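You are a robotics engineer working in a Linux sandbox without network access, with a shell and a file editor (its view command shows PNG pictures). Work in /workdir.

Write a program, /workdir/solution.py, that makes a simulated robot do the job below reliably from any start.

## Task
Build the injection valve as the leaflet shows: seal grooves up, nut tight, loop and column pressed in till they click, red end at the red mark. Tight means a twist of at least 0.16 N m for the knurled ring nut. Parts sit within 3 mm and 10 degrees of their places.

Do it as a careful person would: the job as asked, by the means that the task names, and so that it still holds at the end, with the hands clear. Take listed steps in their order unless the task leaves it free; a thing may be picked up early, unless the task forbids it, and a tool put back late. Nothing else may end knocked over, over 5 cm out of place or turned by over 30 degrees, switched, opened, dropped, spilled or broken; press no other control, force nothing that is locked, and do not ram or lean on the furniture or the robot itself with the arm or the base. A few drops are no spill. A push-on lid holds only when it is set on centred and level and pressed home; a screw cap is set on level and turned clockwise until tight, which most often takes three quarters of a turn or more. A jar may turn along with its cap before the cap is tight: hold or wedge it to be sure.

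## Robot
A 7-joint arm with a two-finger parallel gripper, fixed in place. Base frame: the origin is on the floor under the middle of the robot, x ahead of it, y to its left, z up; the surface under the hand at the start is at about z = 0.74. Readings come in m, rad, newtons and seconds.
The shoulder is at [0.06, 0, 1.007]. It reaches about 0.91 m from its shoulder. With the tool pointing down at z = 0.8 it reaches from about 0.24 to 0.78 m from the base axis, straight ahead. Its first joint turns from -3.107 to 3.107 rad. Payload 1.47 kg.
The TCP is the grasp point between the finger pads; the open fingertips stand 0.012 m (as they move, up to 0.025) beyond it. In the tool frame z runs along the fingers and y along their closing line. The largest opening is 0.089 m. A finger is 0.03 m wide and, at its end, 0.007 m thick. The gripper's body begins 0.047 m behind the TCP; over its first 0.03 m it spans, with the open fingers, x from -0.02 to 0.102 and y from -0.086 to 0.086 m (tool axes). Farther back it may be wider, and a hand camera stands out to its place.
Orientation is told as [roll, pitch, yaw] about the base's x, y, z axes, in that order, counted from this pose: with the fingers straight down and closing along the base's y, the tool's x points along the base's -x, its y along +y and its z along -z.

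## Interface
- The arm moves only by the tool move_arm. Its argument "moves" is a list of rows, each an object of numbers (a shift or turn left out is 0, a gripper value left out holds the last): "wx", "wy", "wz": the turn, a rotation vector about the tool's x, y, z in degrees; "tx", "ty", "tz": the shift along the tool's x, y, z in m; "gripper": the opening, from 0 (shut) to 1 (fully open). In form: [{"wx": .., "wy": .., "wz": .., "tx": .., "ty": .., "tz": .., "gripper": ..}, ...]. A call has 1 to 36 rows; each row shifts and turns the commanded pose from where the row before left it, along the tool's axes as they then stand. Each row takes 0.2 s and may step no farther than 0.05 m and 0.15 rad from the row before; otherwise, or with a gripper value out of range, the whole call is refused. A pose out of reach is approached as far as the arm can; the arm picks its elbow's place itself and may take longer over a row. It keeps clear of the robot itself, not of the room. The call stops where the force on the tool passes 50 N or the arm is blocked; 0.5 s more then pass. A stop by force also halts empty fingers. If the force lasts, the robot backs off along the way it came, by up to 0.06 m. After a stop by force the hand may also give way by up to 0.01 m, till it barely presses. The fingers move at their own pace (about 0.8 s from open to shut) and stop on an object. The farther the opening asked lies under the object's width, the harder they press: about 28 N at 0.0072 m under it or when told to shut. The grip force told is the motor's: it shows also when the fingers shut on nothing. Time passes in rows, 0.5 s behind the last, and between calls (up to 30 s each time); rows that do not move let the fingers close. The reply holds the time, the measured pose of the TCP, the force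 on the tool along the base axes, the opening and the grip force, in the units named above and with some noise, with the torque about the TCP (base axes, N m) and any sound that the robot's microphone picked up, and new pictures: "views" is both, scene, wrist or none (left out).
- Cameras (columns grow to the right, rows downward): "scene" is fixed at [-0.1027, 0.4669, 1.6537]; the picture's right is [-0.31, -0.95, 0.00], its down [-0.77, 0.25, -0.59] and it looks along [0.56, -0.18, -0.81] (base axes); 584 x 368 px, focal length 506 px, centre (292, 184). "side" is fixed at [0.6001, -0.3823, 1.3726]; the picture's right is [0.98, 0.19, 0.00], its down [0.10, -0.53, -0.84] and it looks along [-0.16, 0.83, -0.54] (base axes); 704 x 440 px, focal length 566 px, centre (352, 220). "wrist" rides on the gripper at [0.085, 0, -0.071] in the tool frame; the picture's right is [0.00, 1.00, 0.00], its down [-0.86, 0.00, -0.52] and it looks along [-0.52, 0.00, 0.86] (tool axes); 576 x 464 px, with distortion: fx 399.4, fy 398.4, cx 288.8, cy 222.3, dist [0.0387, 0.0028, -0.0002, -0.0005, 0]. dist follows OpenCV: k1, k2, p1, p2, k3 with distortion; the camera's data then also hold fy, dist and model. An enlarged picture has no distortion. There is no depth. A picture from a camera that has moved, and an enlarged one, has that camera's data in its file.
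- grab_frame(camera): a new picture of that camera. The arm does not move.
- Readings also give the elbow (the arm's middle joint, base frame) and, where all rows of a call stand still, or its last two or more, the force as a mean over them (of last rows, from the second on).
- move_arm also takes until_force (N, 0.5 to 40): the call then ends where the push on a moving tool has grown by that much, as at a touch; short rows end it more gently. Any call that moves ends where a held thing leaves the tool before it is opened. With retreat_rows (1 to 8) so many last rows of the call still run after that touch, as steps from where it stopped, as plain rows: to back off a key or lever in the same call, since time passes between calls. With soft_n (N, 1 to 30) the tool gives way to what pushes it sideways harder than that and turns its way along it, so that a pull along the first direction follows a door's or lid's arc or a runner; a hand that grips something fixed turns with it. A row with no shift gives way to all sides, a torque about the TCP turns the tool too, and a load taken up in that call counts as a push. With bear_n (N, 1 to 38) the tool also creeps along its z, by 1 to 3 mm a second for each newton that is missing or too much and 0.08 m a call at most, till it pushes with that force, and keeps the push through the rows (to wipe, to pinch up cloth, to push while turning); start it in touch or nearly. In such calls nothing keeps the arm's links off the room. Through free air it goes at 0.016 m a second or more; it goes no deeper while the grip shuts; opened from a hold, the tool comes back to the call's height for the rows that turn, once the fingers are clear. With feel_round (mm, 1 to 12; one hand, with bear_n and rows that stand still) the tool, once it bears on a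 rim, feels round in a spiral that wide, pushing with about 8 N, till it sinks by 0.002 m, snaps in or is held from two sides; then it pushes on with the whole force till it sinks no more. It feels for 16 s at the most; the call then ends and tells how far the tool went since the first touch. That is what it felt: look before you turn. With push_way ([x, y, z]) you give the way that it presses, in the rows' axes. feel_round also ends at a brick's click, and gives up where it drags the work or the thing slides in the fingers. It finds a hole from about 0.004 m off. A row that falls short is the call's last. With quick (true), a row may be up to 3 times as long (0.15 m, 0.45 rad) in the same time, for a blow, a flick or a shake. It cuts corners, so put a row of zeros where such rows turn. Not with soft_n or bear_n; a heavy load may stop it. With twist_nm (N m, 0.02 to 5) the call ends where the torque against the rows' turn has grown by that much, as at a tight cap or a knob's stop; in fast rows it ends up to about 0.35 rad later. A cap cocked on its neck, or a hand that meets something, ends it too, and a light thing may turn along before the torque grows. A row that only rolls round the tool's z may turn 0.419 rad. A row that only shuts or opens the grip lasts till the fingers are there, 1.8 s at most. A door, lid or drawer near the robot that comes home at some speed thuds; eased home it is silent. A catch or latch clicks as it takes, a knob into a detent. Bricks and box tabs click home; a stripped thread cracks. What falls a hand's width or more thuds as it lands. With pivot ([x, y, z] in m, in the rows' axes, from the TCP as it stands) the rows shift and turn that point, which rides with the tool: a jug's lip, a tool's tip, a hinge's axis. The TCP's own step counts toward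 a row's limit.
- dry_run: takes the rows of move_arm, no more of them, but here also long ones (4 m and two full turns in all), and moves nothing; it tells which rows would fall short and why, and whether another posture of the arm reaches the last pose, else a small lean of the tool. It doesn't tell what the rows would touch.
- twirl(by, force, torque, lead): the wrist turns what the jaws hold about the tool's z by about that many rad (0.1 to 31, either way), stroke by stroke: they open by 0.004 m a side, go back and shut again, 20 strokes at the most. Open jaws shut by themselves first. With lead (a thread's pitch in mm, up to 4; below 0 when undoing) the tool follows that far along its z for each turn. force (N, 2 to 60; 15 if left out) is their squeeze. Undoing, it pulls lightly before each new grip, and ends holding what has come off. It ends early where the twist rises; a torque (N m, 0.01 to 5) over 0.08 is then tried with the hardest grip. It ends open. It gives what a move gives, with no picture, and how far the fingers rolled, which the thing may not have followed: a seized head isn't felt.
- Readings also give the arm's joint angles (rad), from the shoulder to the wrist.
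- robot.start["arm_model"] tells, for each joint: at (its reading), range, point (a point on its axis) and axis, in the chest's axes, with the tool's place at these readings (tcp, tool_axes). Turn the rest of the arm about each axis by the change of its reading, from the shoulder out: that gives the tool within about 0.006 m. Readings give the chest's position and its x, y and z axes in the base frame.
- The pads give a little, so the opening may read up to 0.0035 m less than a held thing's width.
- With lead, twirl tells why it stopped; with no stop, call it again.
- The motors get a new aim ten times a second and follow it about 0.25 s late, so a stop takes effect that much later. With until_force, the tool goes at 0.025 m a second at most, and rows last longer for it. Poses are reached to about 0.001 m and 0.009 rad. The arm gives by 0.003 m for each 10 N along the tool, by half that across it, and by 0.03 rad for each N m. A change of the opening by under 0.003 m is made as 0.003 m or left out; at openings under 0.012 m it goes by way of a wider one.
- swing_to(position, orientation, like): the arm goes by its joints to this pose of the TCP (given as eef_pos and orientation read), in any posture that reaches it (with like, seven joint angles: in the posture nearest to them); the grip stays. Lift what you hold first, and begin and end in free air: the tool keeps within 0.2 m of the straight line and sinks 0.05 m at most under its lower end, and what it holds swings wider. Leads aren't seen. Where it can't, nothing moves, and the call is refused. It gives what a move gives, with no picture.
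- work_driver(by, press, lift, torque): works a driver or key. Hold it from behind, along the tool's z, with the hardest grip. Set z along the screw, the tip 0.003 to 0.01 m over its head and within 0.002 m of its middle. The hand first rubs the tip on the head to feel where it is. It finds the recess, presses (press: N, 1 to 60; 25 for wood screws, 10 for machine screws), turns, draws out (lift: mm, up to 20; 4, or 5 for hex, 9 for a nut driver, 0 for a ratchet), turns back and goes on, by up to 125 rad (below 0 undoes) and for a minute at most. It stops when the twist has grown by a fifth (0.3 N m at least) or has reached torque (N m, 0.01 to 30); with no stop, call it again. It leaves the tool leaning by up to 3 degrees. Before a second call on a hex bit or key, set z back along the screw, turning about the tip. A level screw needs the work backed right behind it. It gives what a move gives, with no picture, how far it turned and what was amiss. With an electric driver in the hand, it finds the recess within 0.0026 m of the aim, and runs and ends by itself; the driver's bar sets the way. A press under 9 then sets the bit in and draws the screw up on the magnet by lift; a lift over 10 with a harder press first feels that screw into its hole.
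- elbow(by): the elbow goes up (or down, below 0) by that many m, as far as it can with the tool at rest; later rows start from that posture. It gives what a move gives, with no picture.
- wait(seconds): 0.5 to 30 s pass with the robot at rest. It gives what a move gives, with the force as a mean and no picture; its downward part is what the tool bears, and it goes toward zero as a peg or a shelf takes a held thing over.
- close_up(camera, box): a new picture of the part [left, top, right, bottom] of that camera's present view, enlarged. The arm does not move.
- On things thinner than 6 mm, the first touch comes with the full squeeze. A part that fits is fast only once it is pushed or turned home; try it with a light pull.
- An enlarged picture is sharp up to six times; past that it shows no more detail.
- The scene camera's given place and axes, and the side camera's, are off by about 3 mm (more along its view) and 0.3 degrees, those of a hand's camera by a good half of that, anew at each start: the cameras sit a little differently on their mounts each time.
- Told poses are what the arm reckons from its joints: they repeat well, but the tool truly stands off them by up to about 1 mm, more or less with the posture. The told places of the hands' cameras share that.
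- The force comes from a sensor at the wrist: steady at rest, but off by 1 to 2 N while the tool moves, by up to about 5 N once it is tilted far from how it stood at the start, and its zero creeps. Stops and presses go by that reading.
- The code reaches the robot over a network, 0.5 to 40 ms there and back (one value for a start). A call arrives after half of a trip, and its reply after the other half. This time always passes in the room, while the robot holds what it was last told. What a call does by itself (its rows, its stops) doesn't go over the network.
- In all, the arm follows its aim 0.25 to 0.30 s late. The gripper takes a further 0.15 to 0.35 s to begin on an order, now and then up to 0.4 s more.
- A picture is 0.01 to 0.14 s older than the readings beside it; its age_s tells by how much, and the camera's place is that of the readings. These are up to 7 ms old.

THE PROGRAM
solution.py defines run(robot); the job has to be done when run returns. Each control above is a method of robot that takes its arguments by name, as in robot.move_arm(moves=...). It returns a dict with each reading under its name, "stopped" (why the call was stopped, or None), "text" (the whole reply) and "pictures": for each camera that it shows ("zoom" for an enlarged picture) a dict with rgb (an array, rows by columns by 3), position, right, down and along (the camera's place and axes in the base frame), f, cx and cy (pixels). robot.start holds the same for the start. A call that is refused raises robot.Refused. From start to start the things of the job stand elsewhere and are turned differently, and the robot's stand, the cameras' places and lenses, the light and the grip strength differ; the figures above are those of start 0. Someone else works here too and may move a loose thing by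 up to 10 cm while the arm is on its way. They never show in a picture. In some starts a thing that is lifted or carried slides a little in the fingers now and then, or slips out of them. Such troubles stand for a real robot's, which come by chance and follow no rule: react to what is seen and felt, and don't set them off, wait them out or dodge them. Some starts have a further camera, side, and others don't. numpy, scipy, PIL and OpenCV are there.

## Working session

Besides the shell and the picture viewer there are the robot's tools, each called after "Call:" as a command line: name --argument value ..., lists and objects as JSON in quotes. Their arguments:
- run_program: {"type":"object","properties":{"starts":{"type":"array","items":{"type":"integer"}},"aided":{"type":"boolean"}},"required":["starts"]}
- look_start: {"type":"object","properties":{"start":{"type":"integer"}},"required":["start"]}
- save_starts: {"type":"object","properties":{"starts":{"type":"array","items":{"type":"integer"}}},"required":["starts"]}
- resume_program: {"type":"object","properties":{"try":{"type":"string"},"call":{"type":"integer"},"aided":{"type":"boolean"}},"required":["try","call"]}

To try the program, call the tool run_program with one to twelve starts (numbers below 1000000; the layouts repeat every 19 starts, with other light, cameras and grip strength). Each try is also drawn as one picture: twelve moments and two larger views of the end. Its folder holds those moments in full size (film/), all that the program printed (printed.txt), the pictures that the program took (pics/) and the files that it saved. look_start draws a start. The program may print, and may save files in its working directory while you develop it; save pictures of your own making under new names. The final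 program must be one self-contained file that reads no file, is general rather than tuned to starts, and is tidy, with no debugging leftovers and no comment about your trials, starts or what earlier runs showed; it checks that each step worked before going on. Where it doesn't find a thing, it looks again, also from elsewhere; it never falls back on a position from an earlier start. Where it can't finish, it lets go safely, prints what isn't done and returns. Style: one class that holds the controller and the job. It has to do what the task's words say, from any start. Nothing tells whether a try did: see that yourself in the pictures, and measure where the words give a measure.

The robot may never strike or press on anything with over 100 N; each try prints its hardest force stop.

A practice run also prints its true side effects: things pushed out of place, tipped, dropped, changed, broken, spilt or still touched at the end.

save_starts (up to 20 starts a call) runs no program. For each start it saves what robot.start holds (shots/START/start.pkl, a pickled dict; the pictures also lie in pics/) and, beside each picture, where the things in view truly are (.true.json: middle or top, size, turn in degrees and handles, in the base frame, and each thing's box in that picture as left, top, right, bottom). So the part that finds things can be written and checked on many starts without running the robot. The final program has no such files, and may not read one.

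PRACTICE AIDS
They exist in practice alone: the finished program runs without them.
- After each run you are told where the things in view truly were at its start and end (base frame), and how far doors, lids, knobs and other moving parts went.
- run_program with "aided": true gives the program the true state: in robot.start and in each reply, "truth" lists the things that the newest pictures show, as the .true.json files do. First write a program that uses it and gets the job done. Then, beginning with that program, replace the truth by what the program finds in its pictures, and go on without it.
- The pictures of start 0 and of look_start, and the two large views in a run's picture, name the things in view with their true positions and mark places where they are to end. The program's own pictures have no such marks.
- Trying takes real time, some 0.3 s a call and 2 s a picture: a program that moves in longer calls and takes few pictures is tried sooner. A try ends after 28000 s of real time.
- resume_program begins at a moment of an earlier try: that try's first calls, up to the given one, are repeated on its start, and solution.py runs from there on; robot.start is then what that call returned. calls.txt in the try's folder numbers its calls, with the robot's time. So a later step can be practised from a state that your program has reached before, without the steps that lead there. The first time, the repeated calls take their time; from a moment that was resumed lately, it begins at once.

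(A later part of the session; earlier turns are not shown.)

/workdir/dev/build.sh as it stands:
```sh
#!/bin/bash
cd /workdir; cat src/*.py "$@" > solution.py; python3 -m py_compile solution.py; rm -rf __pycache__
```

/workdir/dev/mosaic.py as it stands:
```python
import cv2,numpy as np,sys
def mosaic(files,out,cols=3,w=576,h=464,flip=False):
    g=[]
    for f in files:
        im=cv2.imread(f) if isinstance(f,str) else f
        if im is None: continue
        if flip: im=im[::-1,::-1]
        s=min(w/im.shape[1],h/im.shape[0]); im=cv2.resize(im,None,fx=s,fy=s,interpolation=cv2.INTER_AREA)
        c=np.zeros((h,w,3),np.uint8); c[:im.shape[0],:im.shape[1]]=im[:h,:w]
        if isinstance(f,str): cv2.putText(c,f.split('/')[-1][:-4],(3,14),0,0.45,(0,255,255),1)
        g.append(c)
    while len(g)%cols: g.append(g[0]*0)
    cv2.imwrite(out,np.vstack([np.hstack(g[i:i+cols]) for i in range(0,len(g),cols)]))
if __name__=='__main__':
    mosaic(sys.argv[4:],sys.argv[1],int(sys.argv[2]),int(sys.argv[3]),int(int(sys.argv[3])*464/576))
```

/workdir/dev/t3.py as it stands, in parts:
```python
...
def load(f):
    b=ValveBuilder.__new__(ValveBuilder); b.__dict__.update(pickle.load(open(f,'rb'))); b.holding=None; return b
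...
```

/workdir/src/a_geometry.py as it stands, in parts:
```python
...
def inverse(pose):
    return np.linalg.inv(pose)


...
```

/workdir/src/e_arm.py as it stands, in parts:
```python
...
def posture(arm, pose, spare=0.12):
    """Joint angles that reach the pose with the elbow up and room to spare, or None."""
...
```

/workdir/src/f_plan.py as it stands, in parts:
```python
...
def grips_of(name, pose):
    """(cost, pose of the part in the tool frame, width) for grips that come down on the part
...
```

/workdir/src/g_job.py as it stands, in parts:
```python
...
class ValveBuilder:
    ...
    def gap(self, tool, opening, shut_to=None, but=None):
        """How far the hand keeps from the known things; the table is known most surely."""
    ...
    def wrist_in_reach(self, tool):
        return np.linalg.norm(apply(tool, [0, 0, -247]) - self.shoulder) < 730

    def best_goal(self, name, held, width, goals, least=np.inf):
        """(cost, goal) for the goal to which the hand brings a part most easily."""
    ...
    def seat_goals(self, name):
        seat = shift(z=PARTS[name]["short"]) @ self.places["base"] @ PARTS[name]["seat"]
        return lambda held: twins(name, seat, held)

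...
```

```bash
cd /workdir && sed -n 1,330p src/g_job.py
```

```text
# ---------------------------------------------------------------- the controller and the job

# Overhead stations: bearing from the shoulder in degrees, and distance from it.
OVERHEAD = [(0, 440), (28, 440), (56, 440), (62, 710), (42, 710), (22, 710), (2, 710)]
FARTHER = [(-22, 680), (-35, 440), (30, 560), (85, 440), (85, 680)]
SQUEEZE = 7.5
ON_TABLE = (2, 2, 0.6, 0, 0, 0.05)
ANYHOW = (2, 2, 2, 0.04, 0.04, 0.05)
NUDGES = [(0, 0), (0, 0), (0.9, 0), (-0.9, 0), (0, 0.9), (0, -0.9)]


class ValveBuilder:
    """A step that fails raises RuntimeError; the part is then looked for and tried again."""

    def __init__(self, robot):
        self.robot = robot
        self.arm = arm_of(robot.start)
        self.shoulder = self.arm["points"][1]
        self.reading = robot.start
        self.tool = self.aim = tool_pose(robot.start)
        self.first_view = view_of(robot.start["pictures"]["wrist"])
        self.mount = np.eye(4)
        self.places = {}
        self.last_seen = {}
        self.footprint = []
        self.overhead = []
        self.holding = self.held = self.held_width = None
        self.clicked = False
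        self.done = []

    # ------------------------------------------------------------ moving

    @property
    def width(self):
        return 1000 * self.reading["width"]

    def note(self, reading, aim=None, trust=1.0):
        """Take in a reply; tells whether the call ran to its end.  The arm settles a little
        beside its aim, so the aim that is kept leans to the measured pose only by `trust`."""
        self.reading, self.tool = reading, tool_pose(reading)
        self.clicked |= any(sound in reading["text"] for sound in ("snap", "click"))
        whole = not reading["stopped"] and "out of reach" not in reading["text"]
        if whole and aim is not None:
            miss = inverse(aim) @ self.tool
            self.aim = aim @ shift(*trust * miss[:3, 3]) @ turn(*trust * rotation_of(miss))
        else:
            self.aim = self.tool
        if self.holding and ("left the tool" in reading["text"]
                             or self.width < self.held_width - 4):
            self.last_seen[self.holding], self.holding = self.tool @ self.held, None
            raise RuntimeError("it slipped out of the fingers")
        return whole

    def follow(self, poses, opening=None, trust=0.4, **options):
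        for first in range(0, len(poses), 36):
            batch = poses[first:first + 36]
            rows = rows_through(self.aim, batch)
            if opening is not None:
                rows[0]["gripper"] = float(np.clip(opening / FULL_OPENING, 0, 1))
            if not self.note(self.robot.move_arm(moves=rows, **options), batch[-1], trust):
                return False
        return True

    def move(self, pose, pitch=20, **options):
        return self.follow(between(self.aim, pose, pitch), **options)

    def set_fingers(self, opening):
        self.follow([self.aim], opening, 0)

    def swing(self, pose):
        """Go to a pose in free air by the joints, into the posture that plans rely on."""
        joints = posture(self.arm, pose)
        if joints is None:
            return False
        angles = Rotation.from_matrix((pose @ LEVEL_TOOL)[:3, :3]).as_euler("xyz")
        try:
            return self.note(self.robot.swing_to(position=(pose[:3, 3] / 1000).tolist(),
                                                 orientation=angles.tolist(),
                                                 like=joints.tolist()))
        except self.robot.Refused:
            return False

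    def raised(self, pose, height):
        """The pose taken up to that height, and towards the shoulder as far as reach demands."""
        pose = shift(z=max(height - pose[2, 3], 0)) @ pose
        inward = (self.shoulder - pose[:3, 3]) * [1, 1, 0]
        for k in np.arange(0, 0.2, 0.01):
            if posture(self.arm, shift(*k * inward) @ pose, -0.1) is not None:
                return shift(*k * inward) @ pose
        return pose

    def route(self, pose, roll, opening):
        """The way up, across and down that passes over everything, as low as that allows."""
        best, least = None, np.inf
        for height in np.arange(max(min(self.tool[2, 3], pose[2, 3]), TABLE + 50), TABLE + 520, 15):
            if height / 30 > least:
                break
            top, over = self.raised(self.aim, height), self.raised(pose, height)
            across = between(top, over, 15, 0.1, roll)
            cost = height / 30
            for step in across[::-1]:
                if cost < least:
                    cost = max(cost, height / 30 + 30 * (7 - self.gap(step, opening)),
                               height / 30 + 6 - self.strange_gap(step, opening))
            if cost < least:
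                least = cost
                best = (between(self.aim, top, 25) + between(top, over, 40, roll=roll)
                        + between(over, pose, 25))
        return best

    def travel(self, pose, opening=None):
        joints = posture(self.arm, pose, 0)
        if joints is None:
            raise RuntimeError("a pose is out of reach")
        if abs(self.reading["joint angles"][2]) > 0.45 and not self.holding:
            self.move(self.raised(self.aim, TABLE + 290), 40)
            self.swing(self.raised(pose, TABLE + 290))
        change = joints - self.reading["joint angles"]
        roll = change[6] - change[0] - change[2] * np.cos(joints[1])
        self.follow(self.route(pose, roll, max(self.width, opening or 0)), opening, 0.7)
        if np.linalg.norm(self.tool[:3, 3] - pose[:3, 3]) > 12:
            raise RuntimeError("the arm was held up on its way")

    def settle(self, pose):
        """Go to a pose close by, and once more if the tool still stands beside it."""
        self.move(pose, 10)
        if np.linalg.norm(self.tool[:2, 3] - pose[:2, 3]) > 0.7:
            self.move(pose, 10)

    # ------------------------------------------------------------ room

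    def things(self, *but):
        return [(MODELS[name], pose) for name, pose in self.places.items() if name not in but]

    def hand(self, opening, shut_to=None):
        """Boxes round the hand and, unless a grip is being tried, round what it holds."""
        boxes = hand_boxes(opening, shut_to)
        if self.holding and shut_to is None:
            points = apply(self.held, MODELS[self.holding]["skin"])
            boxes.append(tuple(np.c_[points.min(0), points.max(0)].ravel()))
        return tuple(boxes)

    def gap(self, tool, opening, shut_to=None, but=None):
        """How far the hand keeps from the known things; the table is known most surely."""
        boxes = self.hand(opening, shut_to)
        gap = apply(tool, box_corners(boxes))[:, 2].min() - TABLE
        gap += 4 * (gap > 1.2)
        for thing, pose in self.things(but):
            local = inverse(tool) @ pose
            if gap > 0 and np.linalg.norm(apply(local, thing["middle"])) < thing["radius"] + 220:
                gap = min(gap, box_gap(boxes, apply(local, thing["skin"])))
        return gap

    def strange_gap(self, tool, opening):
        return clutter_gap(self.overhead, apply(tool, box_skin(self.hand(opening))))

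    def wrist_in_reach(self, tool):
        return np.linalg.norm(apply(tool, [0, 0, -247]) - self.shoulder) < 730

    def best_goal(self, name, held, width, goals, least=np.inf):
        """(cost, goal) for the goal to which the hand brings a part most easily."""
        best, options = None, [(goal, goal @ inverse(held)) for goal in goals]
        for goal, tool in sorted(options, key=lambda o: o[1][:2, 0] @ (self.shoulder - o[1][:3, 3])[:2]):
            joints = posture(self.arm, tool, 0.3) if tool[2, 2] < -0.4 else None
            if joints is not None and abs(joints[6]) / 3 < least:
                cost = abs(joints[6]) / 3 + cramped(self.gap(tool, width + 5, width, name) + 1.5)
                if cost < least:
                    least, best = cost, goal
        return least, best

    def plan(self, name, goals, least=14):
        """The best grip for taking the part to one of `goals(held)`, or None."""
        pose, best = self.places[name], None
        for cost, held, width in grips_of(name, pose):
            if cost >= least:
                break
            tool = pose @ inverse(held)
            if not self.wrist_in_reach(tool):
                continue
            squeeze, opening = min(
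                (cramped(self.gap(tool, width + spare, width, name)) + extra, width + spare)
                for spare, extra in ((10, 0), (5, 1.5)))
            joints = posture(self.arm, tool, 0.2) if cost + squeeze < least else None
            if joints is None:
                continue
            cost += squeeze + abs(joints[6]) / 4 + max(0, 4 - self.strange_gap(tool, opening)) / 3
            onward, goal = self.best_goal(name, held, width, goals(held), least - cost)
            if goal is not None:
                least, best = cost + onward, dict(held=held, width=width, opening=opening)
        return best and dict(best, goals=goals)

    def free_spot(self, name):
        """A roomy, handy place on the table, among the places where things stood."""
        start = (self.tool if self.holding else self.places[name])[:2, 3]
        others = np.vstack([apply(pose, thing["skin"][::7]) for thing, pose in self.things(name)])

        def cost(spot):
            room = min(np.linalg.norm(others[:, :2] - spot, axis=1).min(),
                       clutter_gap(self.overhead, np.array([[*spot, TABLE + 10]])))
            return (3 * max(0, 85 - room) + abs(np.linalg.norm(spot - self.shoulder[:2]) - 480)
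                    + 0.25 * np.linalg.norm(spot - start))

        return min((a + k * (b - a) for a, b in itertools.combinations(self.footprint, 2)
                    for k in np.linspace(0, 1, 7)), key=cost)

    def spot_goals(self, name, spot, tilt, bearings):
        """Goals for laying the part down at that tilt, its top towards one of the bearings."""
        def goals(held):
            poses = [turn(z=bearing) @ turn(y=tilt) @ turn(z=a) @ squared(held)
                     for bearing in bearings for a in (HALVES if tilt else [0])]
            if name in REVERSIBLE:
                poses += [p @ turned_over(REVERSIBLE[name]) for p in poses]
            return [shift(*spot, TABLE - apply(p, MODELS[name]["skin"])[:, 2].min()) @ p
                    for p in poses]

        return goals

    def seat_goals(self, name):
        seat = shift(z=PARTS[name]["short"]) @ self.places["base"] @ PARTS[name]["seat"]
        return lambda held: twins(name, seat, held)

    def detours(self, name):
        """Ways to lay a part down so that it can be taken again better, the best first."""
        spot, spec = self.free_spot(name), PARTS[name]
        inward = np.arctan2(*(self.shoulder[:2] - spot)[::-1])
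        if name == "column":
            ways = [(FLAT, [PI, 2, -2])]
        else:
            leans = [] if name == "loop" else sorted({0, spec["rights"] / 2, spec["rights"]})
            ways = [(lean, np.arange(8) * PI / 4) for lean in leans]
            ways += [(spec["tilts"][name != "loop"], np.array(BOTH) * aside)
                     for aside in (0.4, 1.0, 1.6)]
        return [self.spot_goals(name, spot, tilt, inward + np.array(bearings))
                for tilt, bearings in ways]

    # ------------------------------------------------------------ seeing

    def fingers(self):
        return [(hand_model(self.width), self.tool)]

    def in_the_way(self, *but):
        held = [(MODELS[self.holding], self.tool @ self.held)] if self.holding else []
        return self.things(*but) + self.fingers() + held

    def overview(self):
        return view_of(self.robot.grab_frame(camera="wrist")["pictures"]["wrist"], self.mount)

    def close_up(self, points, margin):
        """An enlarged view of the points, or None if the camera doesn't face them."""
        camera = self.tool @ inverse(self.arm["tool"]) @ self.first_view["told"] @ self.mount
        pixels, scale = project(dict(self.first_view, camera=camera), points)
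        low, high, size = pixels.min(0), pixels.max(0), self.first_view["size"]
        if ((low + high < 0) | (low + high > 2 * size)).any():
            return None
        span = size * np.clip(((high - low + 2 * margin / scale.mean()) / size).max(), 1 / 6, 1)
        corner = np.clip((low + high - span) / 2, 0, size - span)
        box = np.round([*corner, *corner + span]).astype(int).tolist()
        return view_of(self.robot.close_up(camera="wrist", box=box)["pictures"]["zoom"], self.mount)

    def fit(self, name, pose, view, reach, play, doubt):
        """Fit a resting thing that may be off by `reach` and turned by `play`: (share, pose)."""
        thing, others = MODELS[name], self.in_the_way(name)
        pose = sweep(thing, pose, view, reach, others=others)[1]
        if abs(pose[2, 2]) < 0.97 or name in ("base", "stand"):
            pose = wheel(thing, pose, view, apply(pose, thing["middle"]),
                         np.arange(-0.2, 0.201, 0.01), 0.8)
            pose = sweep(thing, pose, view, 3, others=others)[1]
            play = {"column": PI / 6, "loop": 0}.get(name, PI / 2)
        if len(thing["marks"]) and play:
            pose = spin(thing, pose, view, np.arange(-play, play, 0.045), others)
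        pose, share, _ = polish(thing, pose, [view], doubt, others=others, rough=thing["rough"])
        if name == "seal" and abs(pose[2, 2]) > 0.7:
            pose = pose if pose[2, 2] > 0 else pose @ turned_over(8)
            pose = pose if grooved(view, pose) else pose @ turned_over(8)
        return share, pose

    def sight(self, name, pose, reach=10, play=0.25):
        """Look closely at a thing that should rest at about this pose: (share, pose)."""
        points = apply(pose, MODELS[name]["skin"])
        view = self.close_up(points, reach)
        if view is None:
            return 0.0, pose
        plain = abs(pose[2, 2]) > 0.995 and points[:, 2].min() < TABLE + 20
        return self.fit(name, pose, view, reach, play, ON_TABLE if plain else ANYHOW)

    def landing(self, view, pixel, height, name, anywhere):
        """Where the ray through a pixel comes within `height` of what is under it."""
        ray = np.stack([cast(view, pixel, TABLE + height + level) for level in range(130, -1, -1)])
        hit = np.zeros(len(ray), bool)
        for thing, pose in self.things(name):
            hit |= within(thing["solid"], apply(inverse(pose), ray - (height - 0.4) * UP), -0.1)
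        point = ray[max(hit.argmax() - 1, 0)] if hit.any() else ray[-1]
        in_reach = 200 < np.linalg.norm((point - self.shoulder)[:2]) < 930
        return point if in_reach and (anywhere or not hit.any()) else None

    def spot(self, names, shares, anyhow=False):
        """Look for the things from where the camera is, and keep the best find of each."""
        view = self.overview()
        for name in names:
            if shares.get(name, 0) > 0.8:
                continue
            loose = [(MODELS[n], p) for n, p in self.places.items()
                     if n not in (name, "base", "stand", "loop")]
            covered = shadow_of(view, self.fingers() + loose, 2)
            tilts = PARTS[name]["tilts"][:None if anyhow else 1] if name in PARTS else [0]
            found = [guess for tilt in tilts for guess in guesses(
                name, tilt, view, covered,
                lambda pixel, height: self.landing(view, pixel, height, name, anyhow))]
            tried = []
            for score, pose in sorted(found, key=lambda guess: -guess[0]):
                if (shares.get(name, 0) > 0.8 or score < (0.35 if anyhow else 0.47)
                        or len(tried) == (5 if anyhow else 2)):
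                    break
                ends = apply(pose, [[0, 0, 0], [0, 0, 30]])
                if any(abs(ends - before).max() < 8 for before in tried):
                    continue
                tried.append(ends)
                share, pose = self.sight(name, pose, 6, PI / 2)
                if share > max(0.55, shares.get(name, 0)):
                    shares[name], self.places[name] = share, pose
        if "stand" in shares and "stand" in names:
            self.places["loop"] = self.places["stand"] @ shift(26, 0, 17)
        return view

    def overhead_pose(self, bearing, distance, height=500):
        point = self.shoulder + distance * np.array([np.cos(bearing), np.sin(bearing), 0])
        return station(point * [1, 1, 0] + TABLE * UP, height, bearing, PI / 2)

    def survey(self):
        """Find every thing from above, and map what else stands about."""
```

```bash
cd /workdir && sed -n 330,640p src/g_job.py; cat dev/hooks.py dev/t3.py dev/lib.py
```

```text
        """Find every thing from above, and map what else stands about."""
        names = ["base", "stand"] + [name for name in PARTS if name != "loop"]
        shares, views = {}, []
        for bearing, distance in OVERHEAD + FARTHER:
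            if len(views) >= len(OVERHEAD) and len(shares) == len(names):
                break
            if self.swing(self.overhead_pose(np.radians(bearing), distance)):
                views.append((self.spot(names, shares), self.fingers()))
        if "base" not in self.places:
            raise RuntimeError("the valve's base was not found")
        self.footprint = [pose[:2, 3] for pose in self.places.values()]
        self.overhead = [dict(view, clutter=clutter_map(view, self.things(), fingers))
                         for view, fingers in views]

    def search(self, name):
        """Look for a part that is not where it was: near there first, then everywhere."""
        stations = [(np.radians(bearing), distance) for bearing, distance in OVERHEAD + FARTHER]
        if name in self.last_seen:
            x, y, _ = self.last_seen[name][:3, 3] - self.shoulder
            bearing, distance = np.arctan2(y, x), np.hypot(x, y)
            stations[:0] = [(bearing + aside / distance, np.clip(distance + out, 400, 730), 400)
                            for aside, out in ((0, -30), (90, -70), (-90, 20))]
        names, shares = ["stand", name] if name == "loop" else [name], {}
        for count, place in enumerate(stations):
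            self.travel(self.overhead_pose(*place), FULL_OPENING)
            for sought, anyhow in [(n, False) for n in names] + [(name, True)]:
                if max(shares.values(), default=0) < 0.75:
                    self.spot([sought], shares, anyhow)
            if max(shares.values(), default=0) > (0.7 if count < 2 else 0):
                return
        raise RuntimeError("it was not found")

    def calibrate(self):
        """Look at the base from several sides, to learn how the camera sits on the hand."""
        sights, base = [], self.places["base"]
        outward = np.arctan2(*(base[:3, 3] - self.shoulder)[1::-1])
        for bearing, elevation in ((-2.1, 1.03), (-1, 1.35), (0, 1.03), (1, 1.35), (2.1, 1.03)):
            pose = station(apply(base, [45, 0, 60]), 240, outward + bearing, elevation)
            if posture(self.arm, pose) is None:
                continue
            self.travel(pose)
            view = self.close_up(apply(base, MODELS["base"]["edges"][:, :3]), 12)
            found = self.fit("base", base, view, 10, 0, [2, 2, 2, 0, 0, 0.02])[1]
            _, share, matches = polish(MODELS["base"], found, [view], [1, 1, 1, 0.005, 0.005, 0.01],
                                       others=self.in_the_way("base"))
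            if share > 0.5:
                sights.append(matches)
        if len(sights) < 2:
            raise RuntimeError("the valve's base was not made out")
        self.mount, self.places["base"] = calibrate(base, sights)
        for view in self.overhead:
            view["camera"] = view["told"] @ self.mount

    def measure_held(self):
        """See how the part sits in the fingers by now."""
        thing, axes, others = MODELS[self.holding], self.tool[:3, :3], self.fingers()
        pose = self.tool @ self.held
        view = self.close_up(apply(pose, thing["skin"]), 10)
        best, found = 0.4, pose
        for slid in (None, 0, 0.1, -0.1, 0.2, -0.2, 0.35, -0.35):
            start, loose = pose, 1 if slid is None else 2.5
            if slid is not None:
                start = swivel(pose, slid * axes[:, 1], apply(self.tool, [0, 0, 20]))
                start = sweep(thing, start, view, 10, axes.T[::2], others)[1]
            doubt = np.array([1.2, 0.5, 0.8, 0.008, 0.025, 0.02]) * [loose, 1, loose, 1, loose, 1]
            start, share, _ = polish(thing, start, [view], doubt, axes, others, thing["rough"])
            if share > best + 0.04:
                best, found = share, start
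            if best > 0.8 and (slid is not None or best > 0.88):
                break
        self.held = inverse(self.tool) @ found

    def drift_of(self, mate, around):
        """How far a thing of the valve seems to stand from its place, as seen from here."""
        pose, view = self.places[mate], self.close_up(around, 6)
        if view is None:
            return np.zeros(3)
        seen, share, _ = polish(MODELS[mate], pose, [view], [0.7, 0.7, 0.15, 0, 0, 0.002],
                                others=self.in_the_way(mate))
        return (seen[:3, 3] - pose[:3, 3]) * [1, 1, 0] * (share > 0.55)

    # ------------------------------------------------------------ handling

    def pick(self, name, grip):
        """Take the part; False if a last look shows that it lies otherwise than planned."""
        before, held = self.places[name], grip["held"]
        top = apply(held, MODELS[name]["skin"])[:, 2].min()
        back = max(35, fingertip(grip["width"]) - top + 12)
        self.travel(before @ inverse(held) @ shift(z=-back), grip["opening"])
        self.last_seen[name] = self.places.pop(name)
        share, pose = self.sight(name, before)
        if share < 0.5:
            return False
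        self.places[name] = pose
        if abs(pose[2, 2]) < 0.7:
            change = inverse(before) @ pose
            held = held @ turn(z=np.arctan2(change[1, 0], change[0, 0]))
        tool = pose @ inverse(held)
        change = held @ inverse(before) @ tool
        if np.linalg.norm(change[:3, 3]) > 7 or np.linalg.norm(rotation_of(change)) > 0.15:
            return False
        self.settle(tool @ shift(z=6 - back))
        self.move(tool, 4, until_force=6)
        if np.linalg.norm(self.tool[:3, 3] - tool[:3, 3]) < 3:
            self.set_fingers(grip["width"] - SQUEEZE)
        self.places.pop(name)
        if abs(self.width - grip["width"] + 1) > 3:
            self.let_go(grip["opening"], back)
            raise RuntimeError("the fingers missed it")
        self.holding, self.held, self.held_width = name, inverse(self.tool) @ pose, self.width
        self.held = shift(y=-apply(self.held, MODELS[name]["middle"])[1] / 2) @ self.held
        self.move(shift(z=10) @ self.aim, 3)
        return True

    def let_go(self, opening, back):
        if self.holding:
            self.places[self.holding] = self.tool @ self.held
        self.holding = None
        self.set_fingers(opening)
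        self.move(self.aim @ shift(z=-back), 10)

    def hover(self, goals, height):
        """Carry the held part over the best of the goals, and measure it there: that goal."""
        for _ in range(2):
            goal = self.best_goal(self.holding, self.held, self.held_width, goals(self.held))[1]
            if goal is None:
                raise RuntimeError("it sits badly in the fingers")
            self.travel(shift(z=height) @ goal @ inverse(self.held))
            self.measure_held()
            miss = inverse(shift(z=height) @ goal) @ self.tool @ self.held
            if np.linalg.norm(miss[:3, 3]) < 6 and np.linalg.norm(rotation_of(miss)) < 0.08:
                break
        return goal

    def put_down(self, goals):
        goal = self.hover(goals, 14)
        self.settle(shift(z=5) @ goal @ inverse(self.held))
        self.move(shift(z=-4) @ goal @ inverse(self.held), 1, until_force=3.5)
        name = self.holding
        self.let_go(self.held_width + 16, 45)
        self.last_seen[name] = self.places.pop(name)

    def fetch(self, name):
        """Get the part into the fingers, by way of the table if it can't go straight in."""
        for _ in range(7):
            if name not in self.places:
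                self.search(name)
            grip = self.plan(name, self.seat_goals(name))
            if grip and self.pick(name, grip):
                return
            if not grip:
                grip = next(filter(None, (self.plan(name, goals, 25)
                                          for goals in self.detours(name))), None)
                if not grip:
                    raise RuntimeError("there is no way to grip it")
                if self.pick(name, grip):
                    self.put_down(grip["goals"])
        raise RuntimeError("it could not be brought into a fit position")

    # ------------------------------------------------------------ the job

    def offset(self, name, pose):
        """How far a part is beside and above its seat, and by what angle it is off."""
        seat = self.places["base"] @ PARTS[name]["seat"]
        if name in REVERSIBLE and pose[2, 2] < 0:
            pose = pose @ turned_over(REVERSIBLE[name])
        angle = angle_between(pose[:3, 2], seat[:3, 2])
        if PARTS[name]["turns"]:
            angle = max(angle, abs(wrap(angle_between(pose[:3, 0], seat[:3, 0]), PI)))
        way = pose[:3, 3] - seat[:3, 3]
        return np.hypot(*way[:2]), way[2], angle

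    def is_seated(self, name, above=1.6):
        if name not in self.places:
            return False
        beside, height, angle = self.offset(name, self.places[name])
        return beside < 2.3 and -2.5 < height < above and angle < 0.11

    def press(self, tool):
        """Push straight down past this pose, harder each time, till it clicks."""
        for depth in (7, 12, 18, 26):
            self.move(shift(z=-depth) @ tool, 1, trust=0, until_force=32)
            if self.clicked or self.reading["ft_force"][2] > 28 or self.reading["stopped"]:
                break
        self.move(self.tool, 3, trust=0)

    def insert(self, name):
        """Lower the held part into its seat, feeling for it, and leave it there."""
        spec = PARTS[name]
        entry, self.clicked = spec["entry"] - spec["short"], False
        for nudge in NUDGES:
            goal = self.hover(self.seat_goals(name), entry + 9)
            drift = self.drift_of(spec["mate"], apply(goal, MODELS[name]["skin"]))
            tool = shift(*nudge) @ shift(*drift) @ goal @ inverse(self.held)
            self.settle(shift(z=entry + 2.5) @ tool)
            self.move(shift(z=-2) @ tool, 1.5, trust=0, until_force=6)
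            if name == "loop" and self.tool[2, 3] > tool[2, 3] + 1.5:
                self.move(shift(z=-2) @ tool, 1, trust=0, until_force=12)
            if self.tool[2, 3] < tool[2, 3] + (3.5 if name == "loop" else 1.8):
                break
            self.move(shift(z=entry + 9) @ tool, 6)
        else:
            raise RuntimeError("it doesn't go in")
        if name == "loop":
            self.press(tool)
        self.let_go(self.held_width + 7, 70 if name == "loop" else 40)

    def inspect(self, name):
        """See how a part sits on the valve; it counts as lost if it isn't made out."""
        thing, pose = MODELS[name], self.places.pop(name)
        self.last_seen[name], others = pose, self.in_the_way()
        view = self.close_up(apply(pose, thing["skin"]), 12)
        if view is None:
            return
        across = np.cross(view["camera"][:3, 2], UP)
        starts = [pose, sweep(thing, pose, view, 9, [across / np.linalg.norm(across), UP], others)[1]]
        fits = [polish(thing, start, [view], [0.8, 0.8, 2, 0.02, 0.02, 0.03], others=others,
                       rough=thing["rough"]) for start in starts]
        pose, share, _ = max(fits, key=lambda fit: fit[1])
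        if share > 0.5 and (name != "seal" or grooved(view, pose)):
            self.places[name] = pose

    def over_seat(self, name, height):
        """The upright tool pose at that height over a part's seat, closing across it."""
        seat = self.places["base"] @ shift(*PARTS[name]["seat"][:3, 3] + height * UP)
        turns = [PI] if name == "column" else np.arange(12) * PI / 6
        return max((seat @ turn(z=a) @ LEVEL_TOOL for a in turns),
                   key=lambda tool: tool[:2, 0] @ (tool[:3, 3] - self.shoulder)[:2])

    def tighten(self):
        """Run the nut down its thread, and feel that it holds the twist."""
        tool = self.over_seat("nut", 48 + self.offset("nut", self.places["nut"])[1])
        self.travel(shift(z=40) @ tool, 68)
        self.move(tool, 4, until_force=6)
        for _ in range(3):
            if not self.note(self.robot.twirl(by=12, force=25, torque=TIGHT, lead=THREAD_PITCH)):
                break
        self.set_fingers(55 - SQUEEZE)
        start, twist = self.tool, self.reading["torque"][2]
        self.follow([self.aim @ turn(z=0.02 * k) for k in range(1, 25)], twist_nm=TIGHT)
        tight = bool(self.reading["stopped"]) and self.width > 50
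        self.let_go(68, 45)
        self.places["nut"] = self.places["base"] @ PARTS["nut"]["seat"]
        self.inspect("nut")
        if not tight:
            raise RuntimeError("it is not tight")

    def press_column(self):
        """Push the column into its clips with the shut fingertips."""
        tool = self.over_seat("column", 5 + fingertip(0))
        self.travel(shift(z=14) @ tool, 0)
        self.set_fingers(0)
        self.press(tool)
        self.move(shift(z=40) @ tool, 10)
        self.set_fingers(40)
        self.places["column"] = shift(z=-self.offset("column", self.places["column"])[1]) \
            @ self.places["column"]
        self.inspect("column")

    def install(self, name):
        if name == "loop" or not self.is_seated(name, PARTS[name]["short"] * 1.3 + 1.6):
            self.fetch(name)
            self.insert(name)
            self.inspect(name)
        if PARTS[name]["short"] and self.is_seated(name, 9):
            self.tighten() if name == "nut" else self.press_column()
        if not self.is_seated(name):
            raise RuntimeError("it doesn't sit in its place")
        if name in ("loop", "column") and not self.clicked:
            raise RuntimeError("it didn't click")

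    def free_hand(self):
        """Lay down what is held, and lift the hand clear."""
        if self.holding:
            name = self.holding
            self.move(shift(z=15) @ self.aim, 5)
            for goals in self.detours(name):
                if self.best_goal(name, self.held, self.held_width, goals(self.held))[1] is not None:
                    self.put_down(goals)
                    break

    def attempt(self, step, *arguments):
        try:
            step(*arguments)
        except (RuntimeError, self.robot.Refused) as trouble:
            print(f"{step.__name__} {' '.join(arguments)}: {trouble}")
            return False
        return True

    def build(self):
        if self.attempt(self.survey) and any(self.attempt(self.calibrate) for _ in range(2)):
            for name in PARTS:
                for _ in range(7):
                    if self.attempt(self.install, name):
                        self.done.append(name)
                        break
                    self.attempt(self.free_hand)
                else:
                    break
        self.move(self.raised(self.aim, TABLE + 260))
        undone = [spec["label"] for name, spec in PARTS.items() if name not in self.done]
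        print("Not fitted: " + ", ".join(undone) if undone else "The valve is built.")


def run(robot):
    ValveBuilder(robot).build()


# ======== dev hooks
import time as _time, pickle as _pickle
np.set_printoptions(suppress=True, precision=2, linewidth=200)
_B = ValveBuilder
_S = dict(n=0, t0=_time.process_time())
def _p(pose):
    return f"{np.round(pose[:3,3],1)} y{np.degrees(np.arctan2(pose[1,0],pose[0,0])):.1f} t{np.degrees(np.arccos(np.clip(abs(pose[2,2]),0,1))):.1f}"
def _rel(self, pose):
    return _p(inverse(self.places['base']) @ pose) if 'base' in self.places else _p(pose)
def _draw(view, thing, pose, others, tag):
    im = view['rgb'][:, :, ::-1].copy()
    for u, v in outline(thing, pose, view, others)[1]:
        cv2.circle(im, (int((u - .5) * 16), int((v - .5) * 16)), 16, (0, 0, 255), -1, cv2.LINE_AA, 4)
    _S['n'] += 1
    cv2.imwrite(f"o{_S['n']:03d}_{tag}.jpg", im)
    return _S['n']
_polish = polish
def polish(thing, pose, views, doubt, axes=np.eye(3), others=(), rough=0.0):
    out = _polish(thing, pose, views, doubt, axes, others, rough)
    name = [k for k, m in MODELS.items() if m is thing][0]
    n = _draw(views[0], thing, out[0], others, name)
    d = inverse(pose) @ out[0]
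    print(f"   o{n} {name} {out[1]:.2f} n{sum(len(m[1]) for m in out[2])} {_p(out[0])} d{np.round(out[0][:3,3]-pose[:3,3],1)}")
    return out
def _wrap(name, after):
    old = getattr(_B, name)
    def new(self, *a, **k):
        t = _time.process_time()
        out = old(self, *a, **k)
        msg = after(self, out, *a, **k)
        if msg: print(f"[{self.reading['t']:.0f}{' cpu%.0f' % (_time.process_time()-t) if _time.process_time()-t > 1 else ''}] {name.replace('note', '')} {msg}")
        return out
    setattr(_B, name, new)
def _state(self):
    r = self.reading
    h = f" part {_rel(self, self.tool @ self.held)}" if self.holding else f" tool {_p(self.tool)}"
    return f"F{np.array(r['ft_force'])} T{np.round(r['torque'],3).tolist()} w{self.width:.1f}{h}"
def _note(self, out, reading, *a):
    _S['calls'] = _S.get('calls', 0) + 1
    extra = [l for l in reading['text'].split('\n') if not l.startswith(('t:', 'eef_pos', 'orientation', 'ft_force', 'torque', 'width', 'finger_force', 'joint angles', 'elbow', 'chest', 'joints allow', 'mean force'))]
    extra = ' | '.join(l for l in extra if l.strip())
    extra = extra.split('; the commanded')[0].replace('the force on the tool changed by as much as was asked', 'FORCE')
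    if extra or self.holding: return f"{_state(self)} :: {extra[:260]}"
_wrap('note', _note)
_wrap('plan', lambda s, o, n, *a, **k: f"{n} none" if o is None else f"{n} open {o['opening']:.0f} held {_p(o['held'])} j7 {posture(s.arm, s.places[n] @ inverse(o['held']))[6]:.1f}")
_wrap('survey', lambda s, o: '; '.join(f"{k} {_p(v)}" for k, v in s.places.items()))
_wrap('search', lambda s, o, n: f"{n} {_p(s.places[n])}")
_wrap('calibrate', lambda s, o: f"mount {s.mount[:3,3]} {1000*rotation_of(s.mount)} base {_p(s.places['base'])}")
_wrap('measure_held', lambda s, o, *a, **k: f"held {_p(s.held)}")
_wrap('inspect', lambda s, o, n: f"{n} " + (str(np.round(s.offset(n, s.places[n]), 2)) if n in s.places else 'lost'))
_wrap('press', lambda s, o, *a: f"{s.clicked} {_state(s)}")
_wrap('put_down', lambda s, o, *a: "put down")
def _done(s, o, step, *a):
    _pickle.dump({k: v for k, v in s.__dict__.items() if k not in ('robot', 'overhead', 'first_view')} | dict(overhead=[{k: v[k] for k in ('camera', 'told', 'f', 'centre', 'size', 'clutter')} for v in s.overhead]), open(f"state_{s.reading['t']:.0f}.pkl", 'wb'))
    return f"=== {a} {o}" if a else None
_wrap('attempt', _done)
for _n in ('survey', 'calibrate', 'install', 'free_hand'):
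    getattr(_B, _n).__name__ = _n
_run = run
def run(robot):
    import contextlib, traceback
    with open('log.txt', 'w') as f, contextlib.redirect_stdout(f):
        try: _run(robot)
        except Exception: traceback.print_exc(file=f); raise
    print(' | '.join(l.strip() for l in open('log.txt') if l[0] not in '[ ')[:900])
from lib import *
def load(f):
    b=ValveBuilder.__new__(ValveBuilder); b.__dict__.update(pickle.load(open(f,'rb'))); b.holding=None; return b
def chain(b,name,log):
    for step in range(5):
        g=b.plan(name,b.seat_goals(name))
        tl=lambda p:round(np.degrees(np.arccos(np.clip(p[2,2],-1,1))))
        if g:
            goal=b.best_goal(name,g['held'],g['width'],g['goals'](g['held']))[1]
            log.append(f"D{180-tl(b.places[name]@inverse(g['held']))}>{180-tl(goal@inverse(g['held']))}"); return True
        for i,goals in enumerate(b.detours(name)):
            g=b.plan(name,goals,25)
            if g: break
        else: log.append('NONE'); return False
        goal=b.best_goal(name,g['held'],g['width'],goals(g['held']))[1]
        log.append(f"{i}:{180-tl(b.places[name]@inverse(g['held']))}>{180-tl(goal@inverse(g['held']))}")
        up=abs(goal[2,2]) if name in REVERSIBLE else goal[2,2]
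        if up>0.5: goal=shift(*goal[:2,3],740)@turn(z=rng.uniform(0,6.3) if name!='rotor' else np.radians(yaw(goal)))
        b.places[name]=goal
    log.append('LOOP'); return False
rng=np.random.default_rng(0)
if __name__=='__main__':
  for name in sys.argv[1:]:
    for tilt in list(PARTS[name]['tilts'])+[PI]*(name=='seal'):
        if tilt==0: continue
        out=[];t=time.time()
        for k in range(5):
            b=load(sorted(glob.glob('runs/015_start19/state_*'),key=os.path.getmtime)[2])
            for n in PARTS:
                if n==name: break
                b.places[n]=b.places['base']@PARTS[n]['seat']
            xy=[(330,220),(480,250),(590,390),(300,600),(680,480)][k]
            b.places[name]=shift(*xy,740)@turn(z=rng.uniform(0,6.3))@resting(name,tilt)@turn(z=rng.uniform(0,6.3)*(name!='loop'))
            log=[]; chain(b,name,log); out.append(' '.join(log))
        print(name,round(tilt,2),' | '.join(out),round(time.time()-t),'s',flush=True)
import sys,glob,pickle,json,time,os
sys.path.insert(0,'/workdir/dev')
from mosaic import mosaic
exec(''.join(open(f).read() for f in sorted(glob.glob('/workdir/src/*.py'))))
def loadv(f,mount=np.eye(4)):
    if f.endswith('.png'):
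        p=json.load(open(f[:-4]+'.json')); p['rgb']=cv2.imread(f)[:,:,::-1]; return view_of(p,mount)
    return view_of(list(pickle.load(open(f,'rb'))['pictures'].values())[0],mount)
def overlay(view,things,S=1,others=()):
    im=cv2.resize(view['rgb'][:,:,::-1],None,fx=S,fy=S)
    for th,pose in things:
        for u,v in outline(th,pose,view,others)[1]: cv2.circle(im,(int((u*S-.5)*16),int((v*S-.5)*16)),16,(0,0,255),-1,cv2.LINE_AA,4)
    return im
def yaw(p): return np.degrees(np.arctan2(p[1,0],p[0,0]))
np.set_printoptions(suppress=True,precision=2,linewidth=200)
```

```bash
cd /workdir && rm -f dim_*.png m*.png s1*.png; dev/build.sh dev/hooks.py; ls runs; ls runs/015_start19 | head -20; cat shots/0/pics/*wrist.true.json | head -c 1500
```

```text
002_start0
003_start0
004_start0
005_start0
007_start0
008_start0
008_start18
009_start38
009_start39
009_start40
009_start41
009_start42
009_start43
009_start44
009_start45
009_start46
009_start47
010_start0
011_start0
012_start0
013_start19
014_start19
015_start19
calls.txt
film
film.png
log.txt
o001_rotor.jpg
o002_nut.jpg
o003_column.jpg
o004_vial.jpg
o005_base.jpg
o006_bearing.jpg
o007_rotor.jpg
o008_ring.jpg
o009_stator.jpg
o010_column.jpg
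o011_base.jpg
o012_bearing.jpg
o013_rotor.jpg
o014_rotor.jpg
o015_seal.jpg
o016_ring.jpg
{"time_s": 0.0, "things": [{"name": "thrust bearing", "centre": [0.411, 0.308, 0.744], "size": [0.029, 0.029, 0.008], "yaw": 45.0, "tilt": 0, "foot_top_z": [0.74, 0.748], "box": [431, 107, 463, 138]}, {"name": "rotor shaft", "centre": [0.521, 0.471, 0.759], "size": [0.029, 0.029, 0.038], "yaw": -120.0, "tilt": 0, "foot_top_z": [0.74, 0.778], "box": [565, 211, 595, 238]}, {"name": "rotor seal", "centre": [0.303, 0.606, 0.744], "size": [0.029, 0.029, 0.008], "yaw": 69.0, "tilt": 0, "foot_top_z": [0.74, 0.748]}, {"name": "stator ring", "centre": [0.353, 0.367, 0.753], "size": [0.043, 0.042, 0.026], "yaw": 87.0, "tilt": 0, "foot_top_z": [0.74, 0.766], "box": [497, 36, 562, 92]}, {"name": "stator", "centre": [0.299, 0.425, 0.751], "size": [0.043, 0.042, 0.022], "yaw": -48.0, "tilt": 0, "foot_top_z": [0.74, 0.762], "box": [581, -25, 600, 23]}, {"name": "waste vial", "centre": [0.616, 0.475, 0.764], "size": [0.022, 0.022, 0.048], "yaw": -150.0, "tilt": 0, "foot_top_z": [0.74, 0.788], "box": [535, 269, 573, 305]}, {"name": "knurled ring nut", "centre": [0.501, 0.158, 0.765], "size": [0.056, 0.056, 0.05], "yaw": -86.0, "tilt": 0, "foot_top_z": [0.74, 0.79], "box": [277, 177, 330, 241]}, {"name": "sample loop", "centre": [0.472, 0.606, 0.788], "size": [0.034, 0.01, 0.062], "yaw": -22.0, "tilt": 0, "foot_top_z": [0.757, 0.819]}, {"name": "trap column", "centre": [0.638, 0.266, 0.747], "size": [0.072, 0.016, 0.014], "yaw": 54.0, "tilt": 0, "foot_top_z": [0.74, 0.754], "box": [357, 273, 4
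```

Call:
run_program --starts '[0]'

```text
start 0: the program ran to its end; ended at 286 s after 140 calls; force stops 0; side effects: none; picture: runs/016_start0/film.png
truly, at the start (base frame, m): thrust bearing middle [0.411, 0.308, 0.744], turned 45.0 degrees; rotor shaft middle [0.521, 0.471, 0.759], turned -120.0 degrees; rotor seal middle [0.303, 0.606, 0.744], turned 69.0 degrees; stator ring middle [0.353, 0.367, 0.753], turned 87.0 degrees; stator middle [0.299, 0.425, 0.751], turned -48.0 degrees; waste vial middle [0.616, 0.475, 0.764], turned -150.0 degrees; knurled ring nut middle [0.501, 0.158, 0.765], turned -86.0 degrees; sample loop middle [0.472, 0.606, 0.788], turned -22.0 degrees; trap column middle [0.638, 0.266, 0.747], turned 54.0 degrees; yellow stopcock middle [0.644, 0.197, 0.775], turned -45.0 degrees; blue stopcock middle [0.675, 0.166, 0.775], turned -45.0 degrees; blue sorbent cartridge middle [0.678, 0.231, 0.777], turned -45.0 degrees
truly, at the end (base frame, m): thrust bearing middle [0.393, 0.47, 0.817], turned 45.0 degrees; rotor shaft middle [0.393, 0.471, 0.818], turned -45.0 degrees; rotor seal middle [0.393, 0.471, 0.835], turned 135.0 degrees; stator ring middle [0.393, 0.47, 0.826], turned 135.0 degrees; stator middle [0.392, 0.47, 0.85], turned -45.0 degrees; waste vial middle [0.616, 0.475, 0.764], turned -150.0 degrees; knurled ring nut middle [0.393, 0.47, 0.827], turned -55.0 degrees; sample loop middle [0.472, 0.606, 0.788], turned -22.0 degrees; trap column middle [0.638, 0.266, 0.747], turned 54.0 degrees; valve parts stand middle [0.448, 0.616, 0.752], turned -22.0 degrees; valve leaflet middle [0.738, 0.642, 0.873], turned -31.0 degrees; blue sorbent cartridge middle [0.678, 0.231, 0.777], turned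 -45.0 degrees; yellow stopcock middle [0.644, 0.197, 0.775], turned -45.0 degrees; blue fraction tube middle [0.709, 0.262, 0.789], turned -45.0 degrees
install loop: there is no way to grip it | install loop: there is no way to grip it | install loop: there is no way to grip it | install loop: there is no way to grip it | install loop: there is no way to grip it | install loop: there is no way to grip it | install loop: there is no way to grip it | Not fitted: sample loop, trap column, waste vial
```

```bash
cd /workdir && grep -v '^   o' runs/016_start0/log.txt | cut -c1-330 | tail -n 75
```

```text
[106] inspect seal [1.05 0.12 0.  ]
[106 cpu2] attempt === ('seal',) True
[106] plan ring open 53 held [ 0.  -0.  31.6] y-75.0 t0.0 j7 0.7
[116]  F[ 0.6 -0.4 -0.5] T[0.05, 0.1, 0.0] w42.5 part [  44.8 -100.5   10. ] y132.7 t0.0 :: 
[120]  F[ 0.5 -0.2 -0.4] T[0.04, 0.07, -0.01] w42.5 part [  0.3  -0.2 112.2] y179.9 t0.2 :: 
[120] measure_held held [-0.5  0.2 31.7] y-75.0 t0.4
[121]  F[ 0.2 -0.4 -0.4] T[0.05, 0.03, 0.0] w42.5 part [  0.5   0.  105.9] y179.7 t0.3 :: 
[126]  F[-0.6 -1.9  4.7] T[-0.03, 0.2, 0.03] w42.5 part [ 0.1  0.8 73.1] y179.7 t0.2 :: 
[129] inspect ring [0.44 0.33 0.01]
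[129 cpu1] attempt === ('ring',) True
[129] plan stator open 43 held [ 0.  -0.  33.5] y105.0 t0.0 j7 0.1
[138]  F[ 0.5 -0.1 -1.8] T[0.01, 0.08, 0.0] w32.8 part [-34.4 -98.3  10.5] y-2.8 t0.1 :: 
[141]  F[ 0.1 -0.6 -1.6] T[0.08, 0.01, -0.01] w32.8 part [  0.1   0.7 112.9] y-0.3 t0.4 :: 
[141] measure_held held [-0.6  0.1 33.1] y105.0 t0.5
[143]  F[ 0.7 -0.3 -1.5] T[0.04, 0.1, 0.0] w32.8 part [ -0.5  -1.1 105.7] y0.2 t0.1 :: 
[144]  F[ 0.6  0.  -1.6] T[0.01, 0.09, 0.0] w32.8 part [ -0.5  -1.1 105.8] y0.2 t0.1 :: 
[146]  F[-1.  -1.5  3.6] T[-0.07, 0.03, -0.02] w32.8 part [-0.6 -0.3 99.2] y0.2 t0.2 :: 
[150] inspect stator [0.27 0.16 0.01]
[150 cpu1] attempt === ('stator',) True
[150] plan nut open 65 held [ 0.  -0.  47.8] y-75.0 t0.0 j7 0.1
[162]  F[ 0.4  0.  -1.8] T[-0.01, 0.07, -0.01] w54.2 part [ 296.6 -143.1   10. ] y135.1 t0.0 :: 
[166]  F[ 0.  -0.8 -1. ] T[0.11, -0.01, -0.01] w54.2 part [  0.2   0.6 128.8] y164.6 t0.1 :: 
[166] measure_held held [-0.7 -0.4 48.6] y-75.0 t0.3
[167]  F[ 0.4  0.  -0.9] T[0.01, 0.05, 0.0] w54.2 part [  0.1  -0.3 122.9] y165.2 t0.3 :: 
[175]  F[ 0.4  0.3 -1.1] T[0.0, 0.07, 0.0] w54.2 part [-0.1 -0.1 68.7] y165.2 t0.3 :: 
[176]  F[-0.8 -1.5  1.5] T[0.07, 0.08, -0.01] w54.2 part [-0.5  0.1 67.4] y165.2 t0.3 :: stopped in row 3: FORCE
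[179] inspect nut [0.45 5.57 0.  ]
[227]  F[ 0.6 -0.1 -0.3] T[0.01, 0.1, 0.0] w69.0 tool [393.  469.1 853.1] y-103.0 t0.2 :: fingers rolled: 12.008 | strokes: 5
[264]  F[ 0.4 -0.2 -0.3] T[0.02, 0.06, -0.01] w68.6 tool [393.  469.9 851.1] y-74.3 t0.4 :: fingers rolled: 5.899 | strokes: 4 | stopped: the twist at the wrist rose to the torque asked for
[266]  F[ 1.7  1.6 -0.2] T[-0.09, 0.32, -0.29] w55.8 tool [393.  469.9 851.2] y-75.2 t0.4 :: stopped in row 3: the torque grew by the amount asked
[269] inspect nut [ 0.55 -0.73  0.01]
[269 cpu2] attempt === ('nut',) True
[269] plan loop none
[269] plan loop none
[269] plan loop none
[269] plan loop none
install loop: there is no way to grip it
[269 cpu2] attempt === ('loop',) False
[269] plan loop none
[269] plan loop none
[269] plan loop none
[269] plan loop none
install loop: there is no way to grip it
[269 cpu2] attempt === ('loop',) False
[269] plan loop none
[269] plan loop none
[269] plan loop none
[269] plan loop none
install loop: there is no way to grip it
[269 cpu2] attempt === ('loop',) False
[269] plan loop none
[269] plan loop none
[269] plan loop none
[269] plan loop none
install loop: there is no way to grip it
[269 cpu2] attempt === ('loop',) False
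[269] plan loop none
[269] plan loop none
[269] plan loop none
[269] plan loop none
install loop: there is no way to grip it
[269 cpu2] attempt === ('loop',) False
[269] plan loop none
[269] plan loop none
[269] plan loop none
[269] plan loop none
install loop: there is no way to grip it
[269 cpu2] attempt === ('loop',) False
[269] plan loop none
[269] plan loop none
[269] plan loop none
[269] plan loop none
install loop: there is no way to grip it
[269 cpu2] attempt === ('loop',) False
Not fitted: sample loop, trap column, waste vial
```

View /workdir/runs/016_start0/film.png

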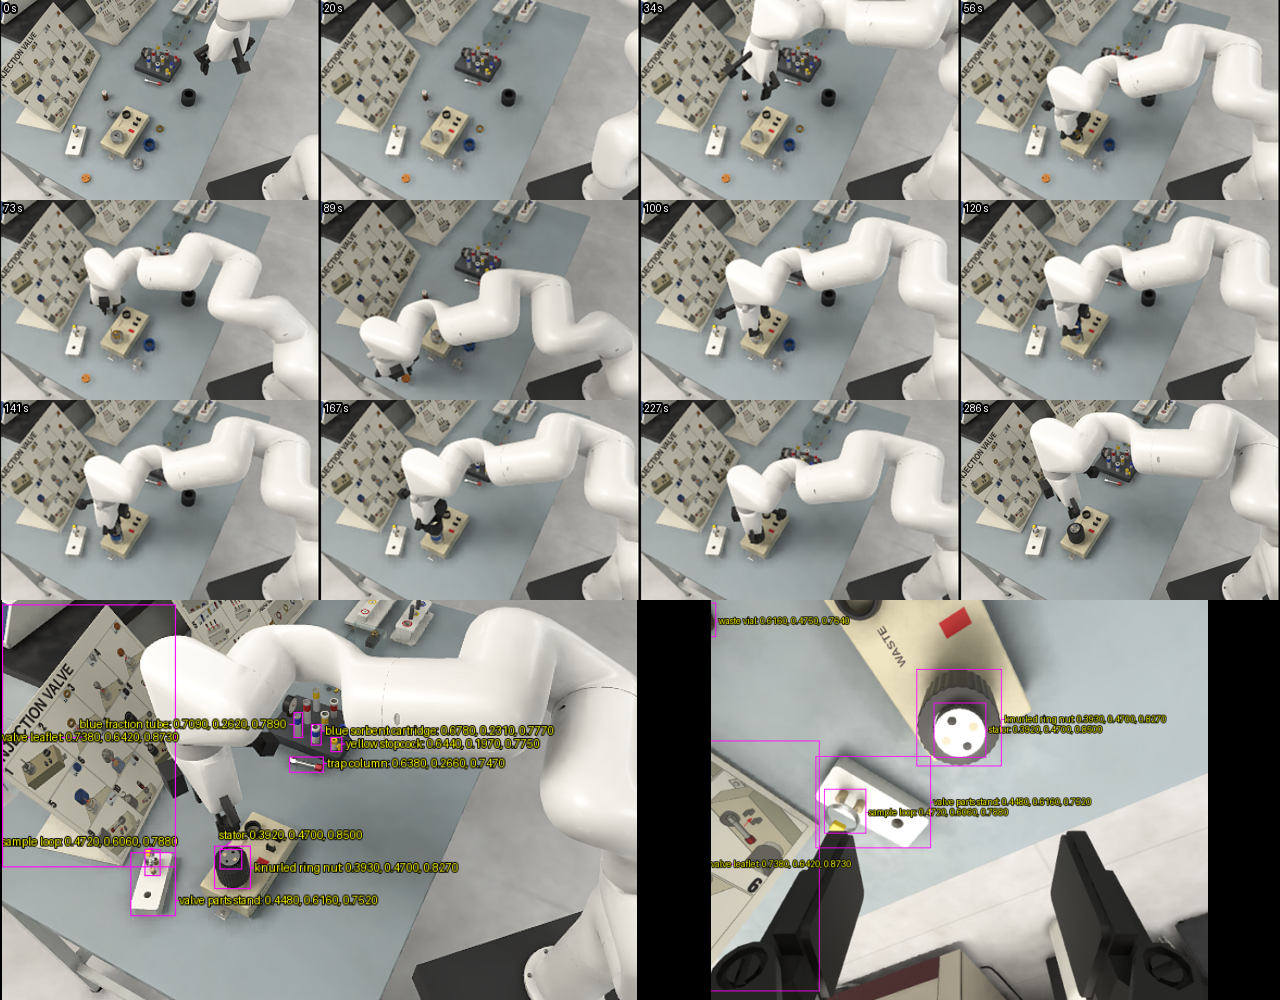

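```bash
cd /workdir && cat > dev/t4.py <<'E'
from t3 import *
b=load(sorted(glob.glob('runs/016_start0/state_*'),key=os.path.getmtime)[-1])
name='loop'; pose=b.places[name]
print(pose)
n=0
for cost,held,width in grips_of(name,pose):
    tool=pose@inverse(held)
    j=posture(b.arm,tool,0.2)
    print(round(cost,1),round(width,1),held[:3,3],b.wrist_in_reach(tool),j is not None,round(b.gap(tool,width+10,width,name),1),[round(b.gap(g@inverse(held),width+5,width,name),1) for g in b.seat_goals(name)(held)], b.best_goal(name,held,width,b.seat_goals(name)(held))[0])
    n+=1
    if n>40: break
E
cd dev; cd ..; PYTHONPATH=dev python3 dev/t4.py
```

```text
Traceback (most recent call last):
  File "/workdir/dev/t4.py", line 1, in <module>
    from t3 import *
  File "/workdir/dev/t3.py", line 1, in <module>
    from lib import *
  File "/workdir/dev/lib.py", line 3, in <module>
    from mosaic import mosaic
  File "/workdir/dev/mosaic.py", line 1, in <module>
    import cv2,numpy as np,sys
ModuleNotFoundError: No module named 'cv2'
```

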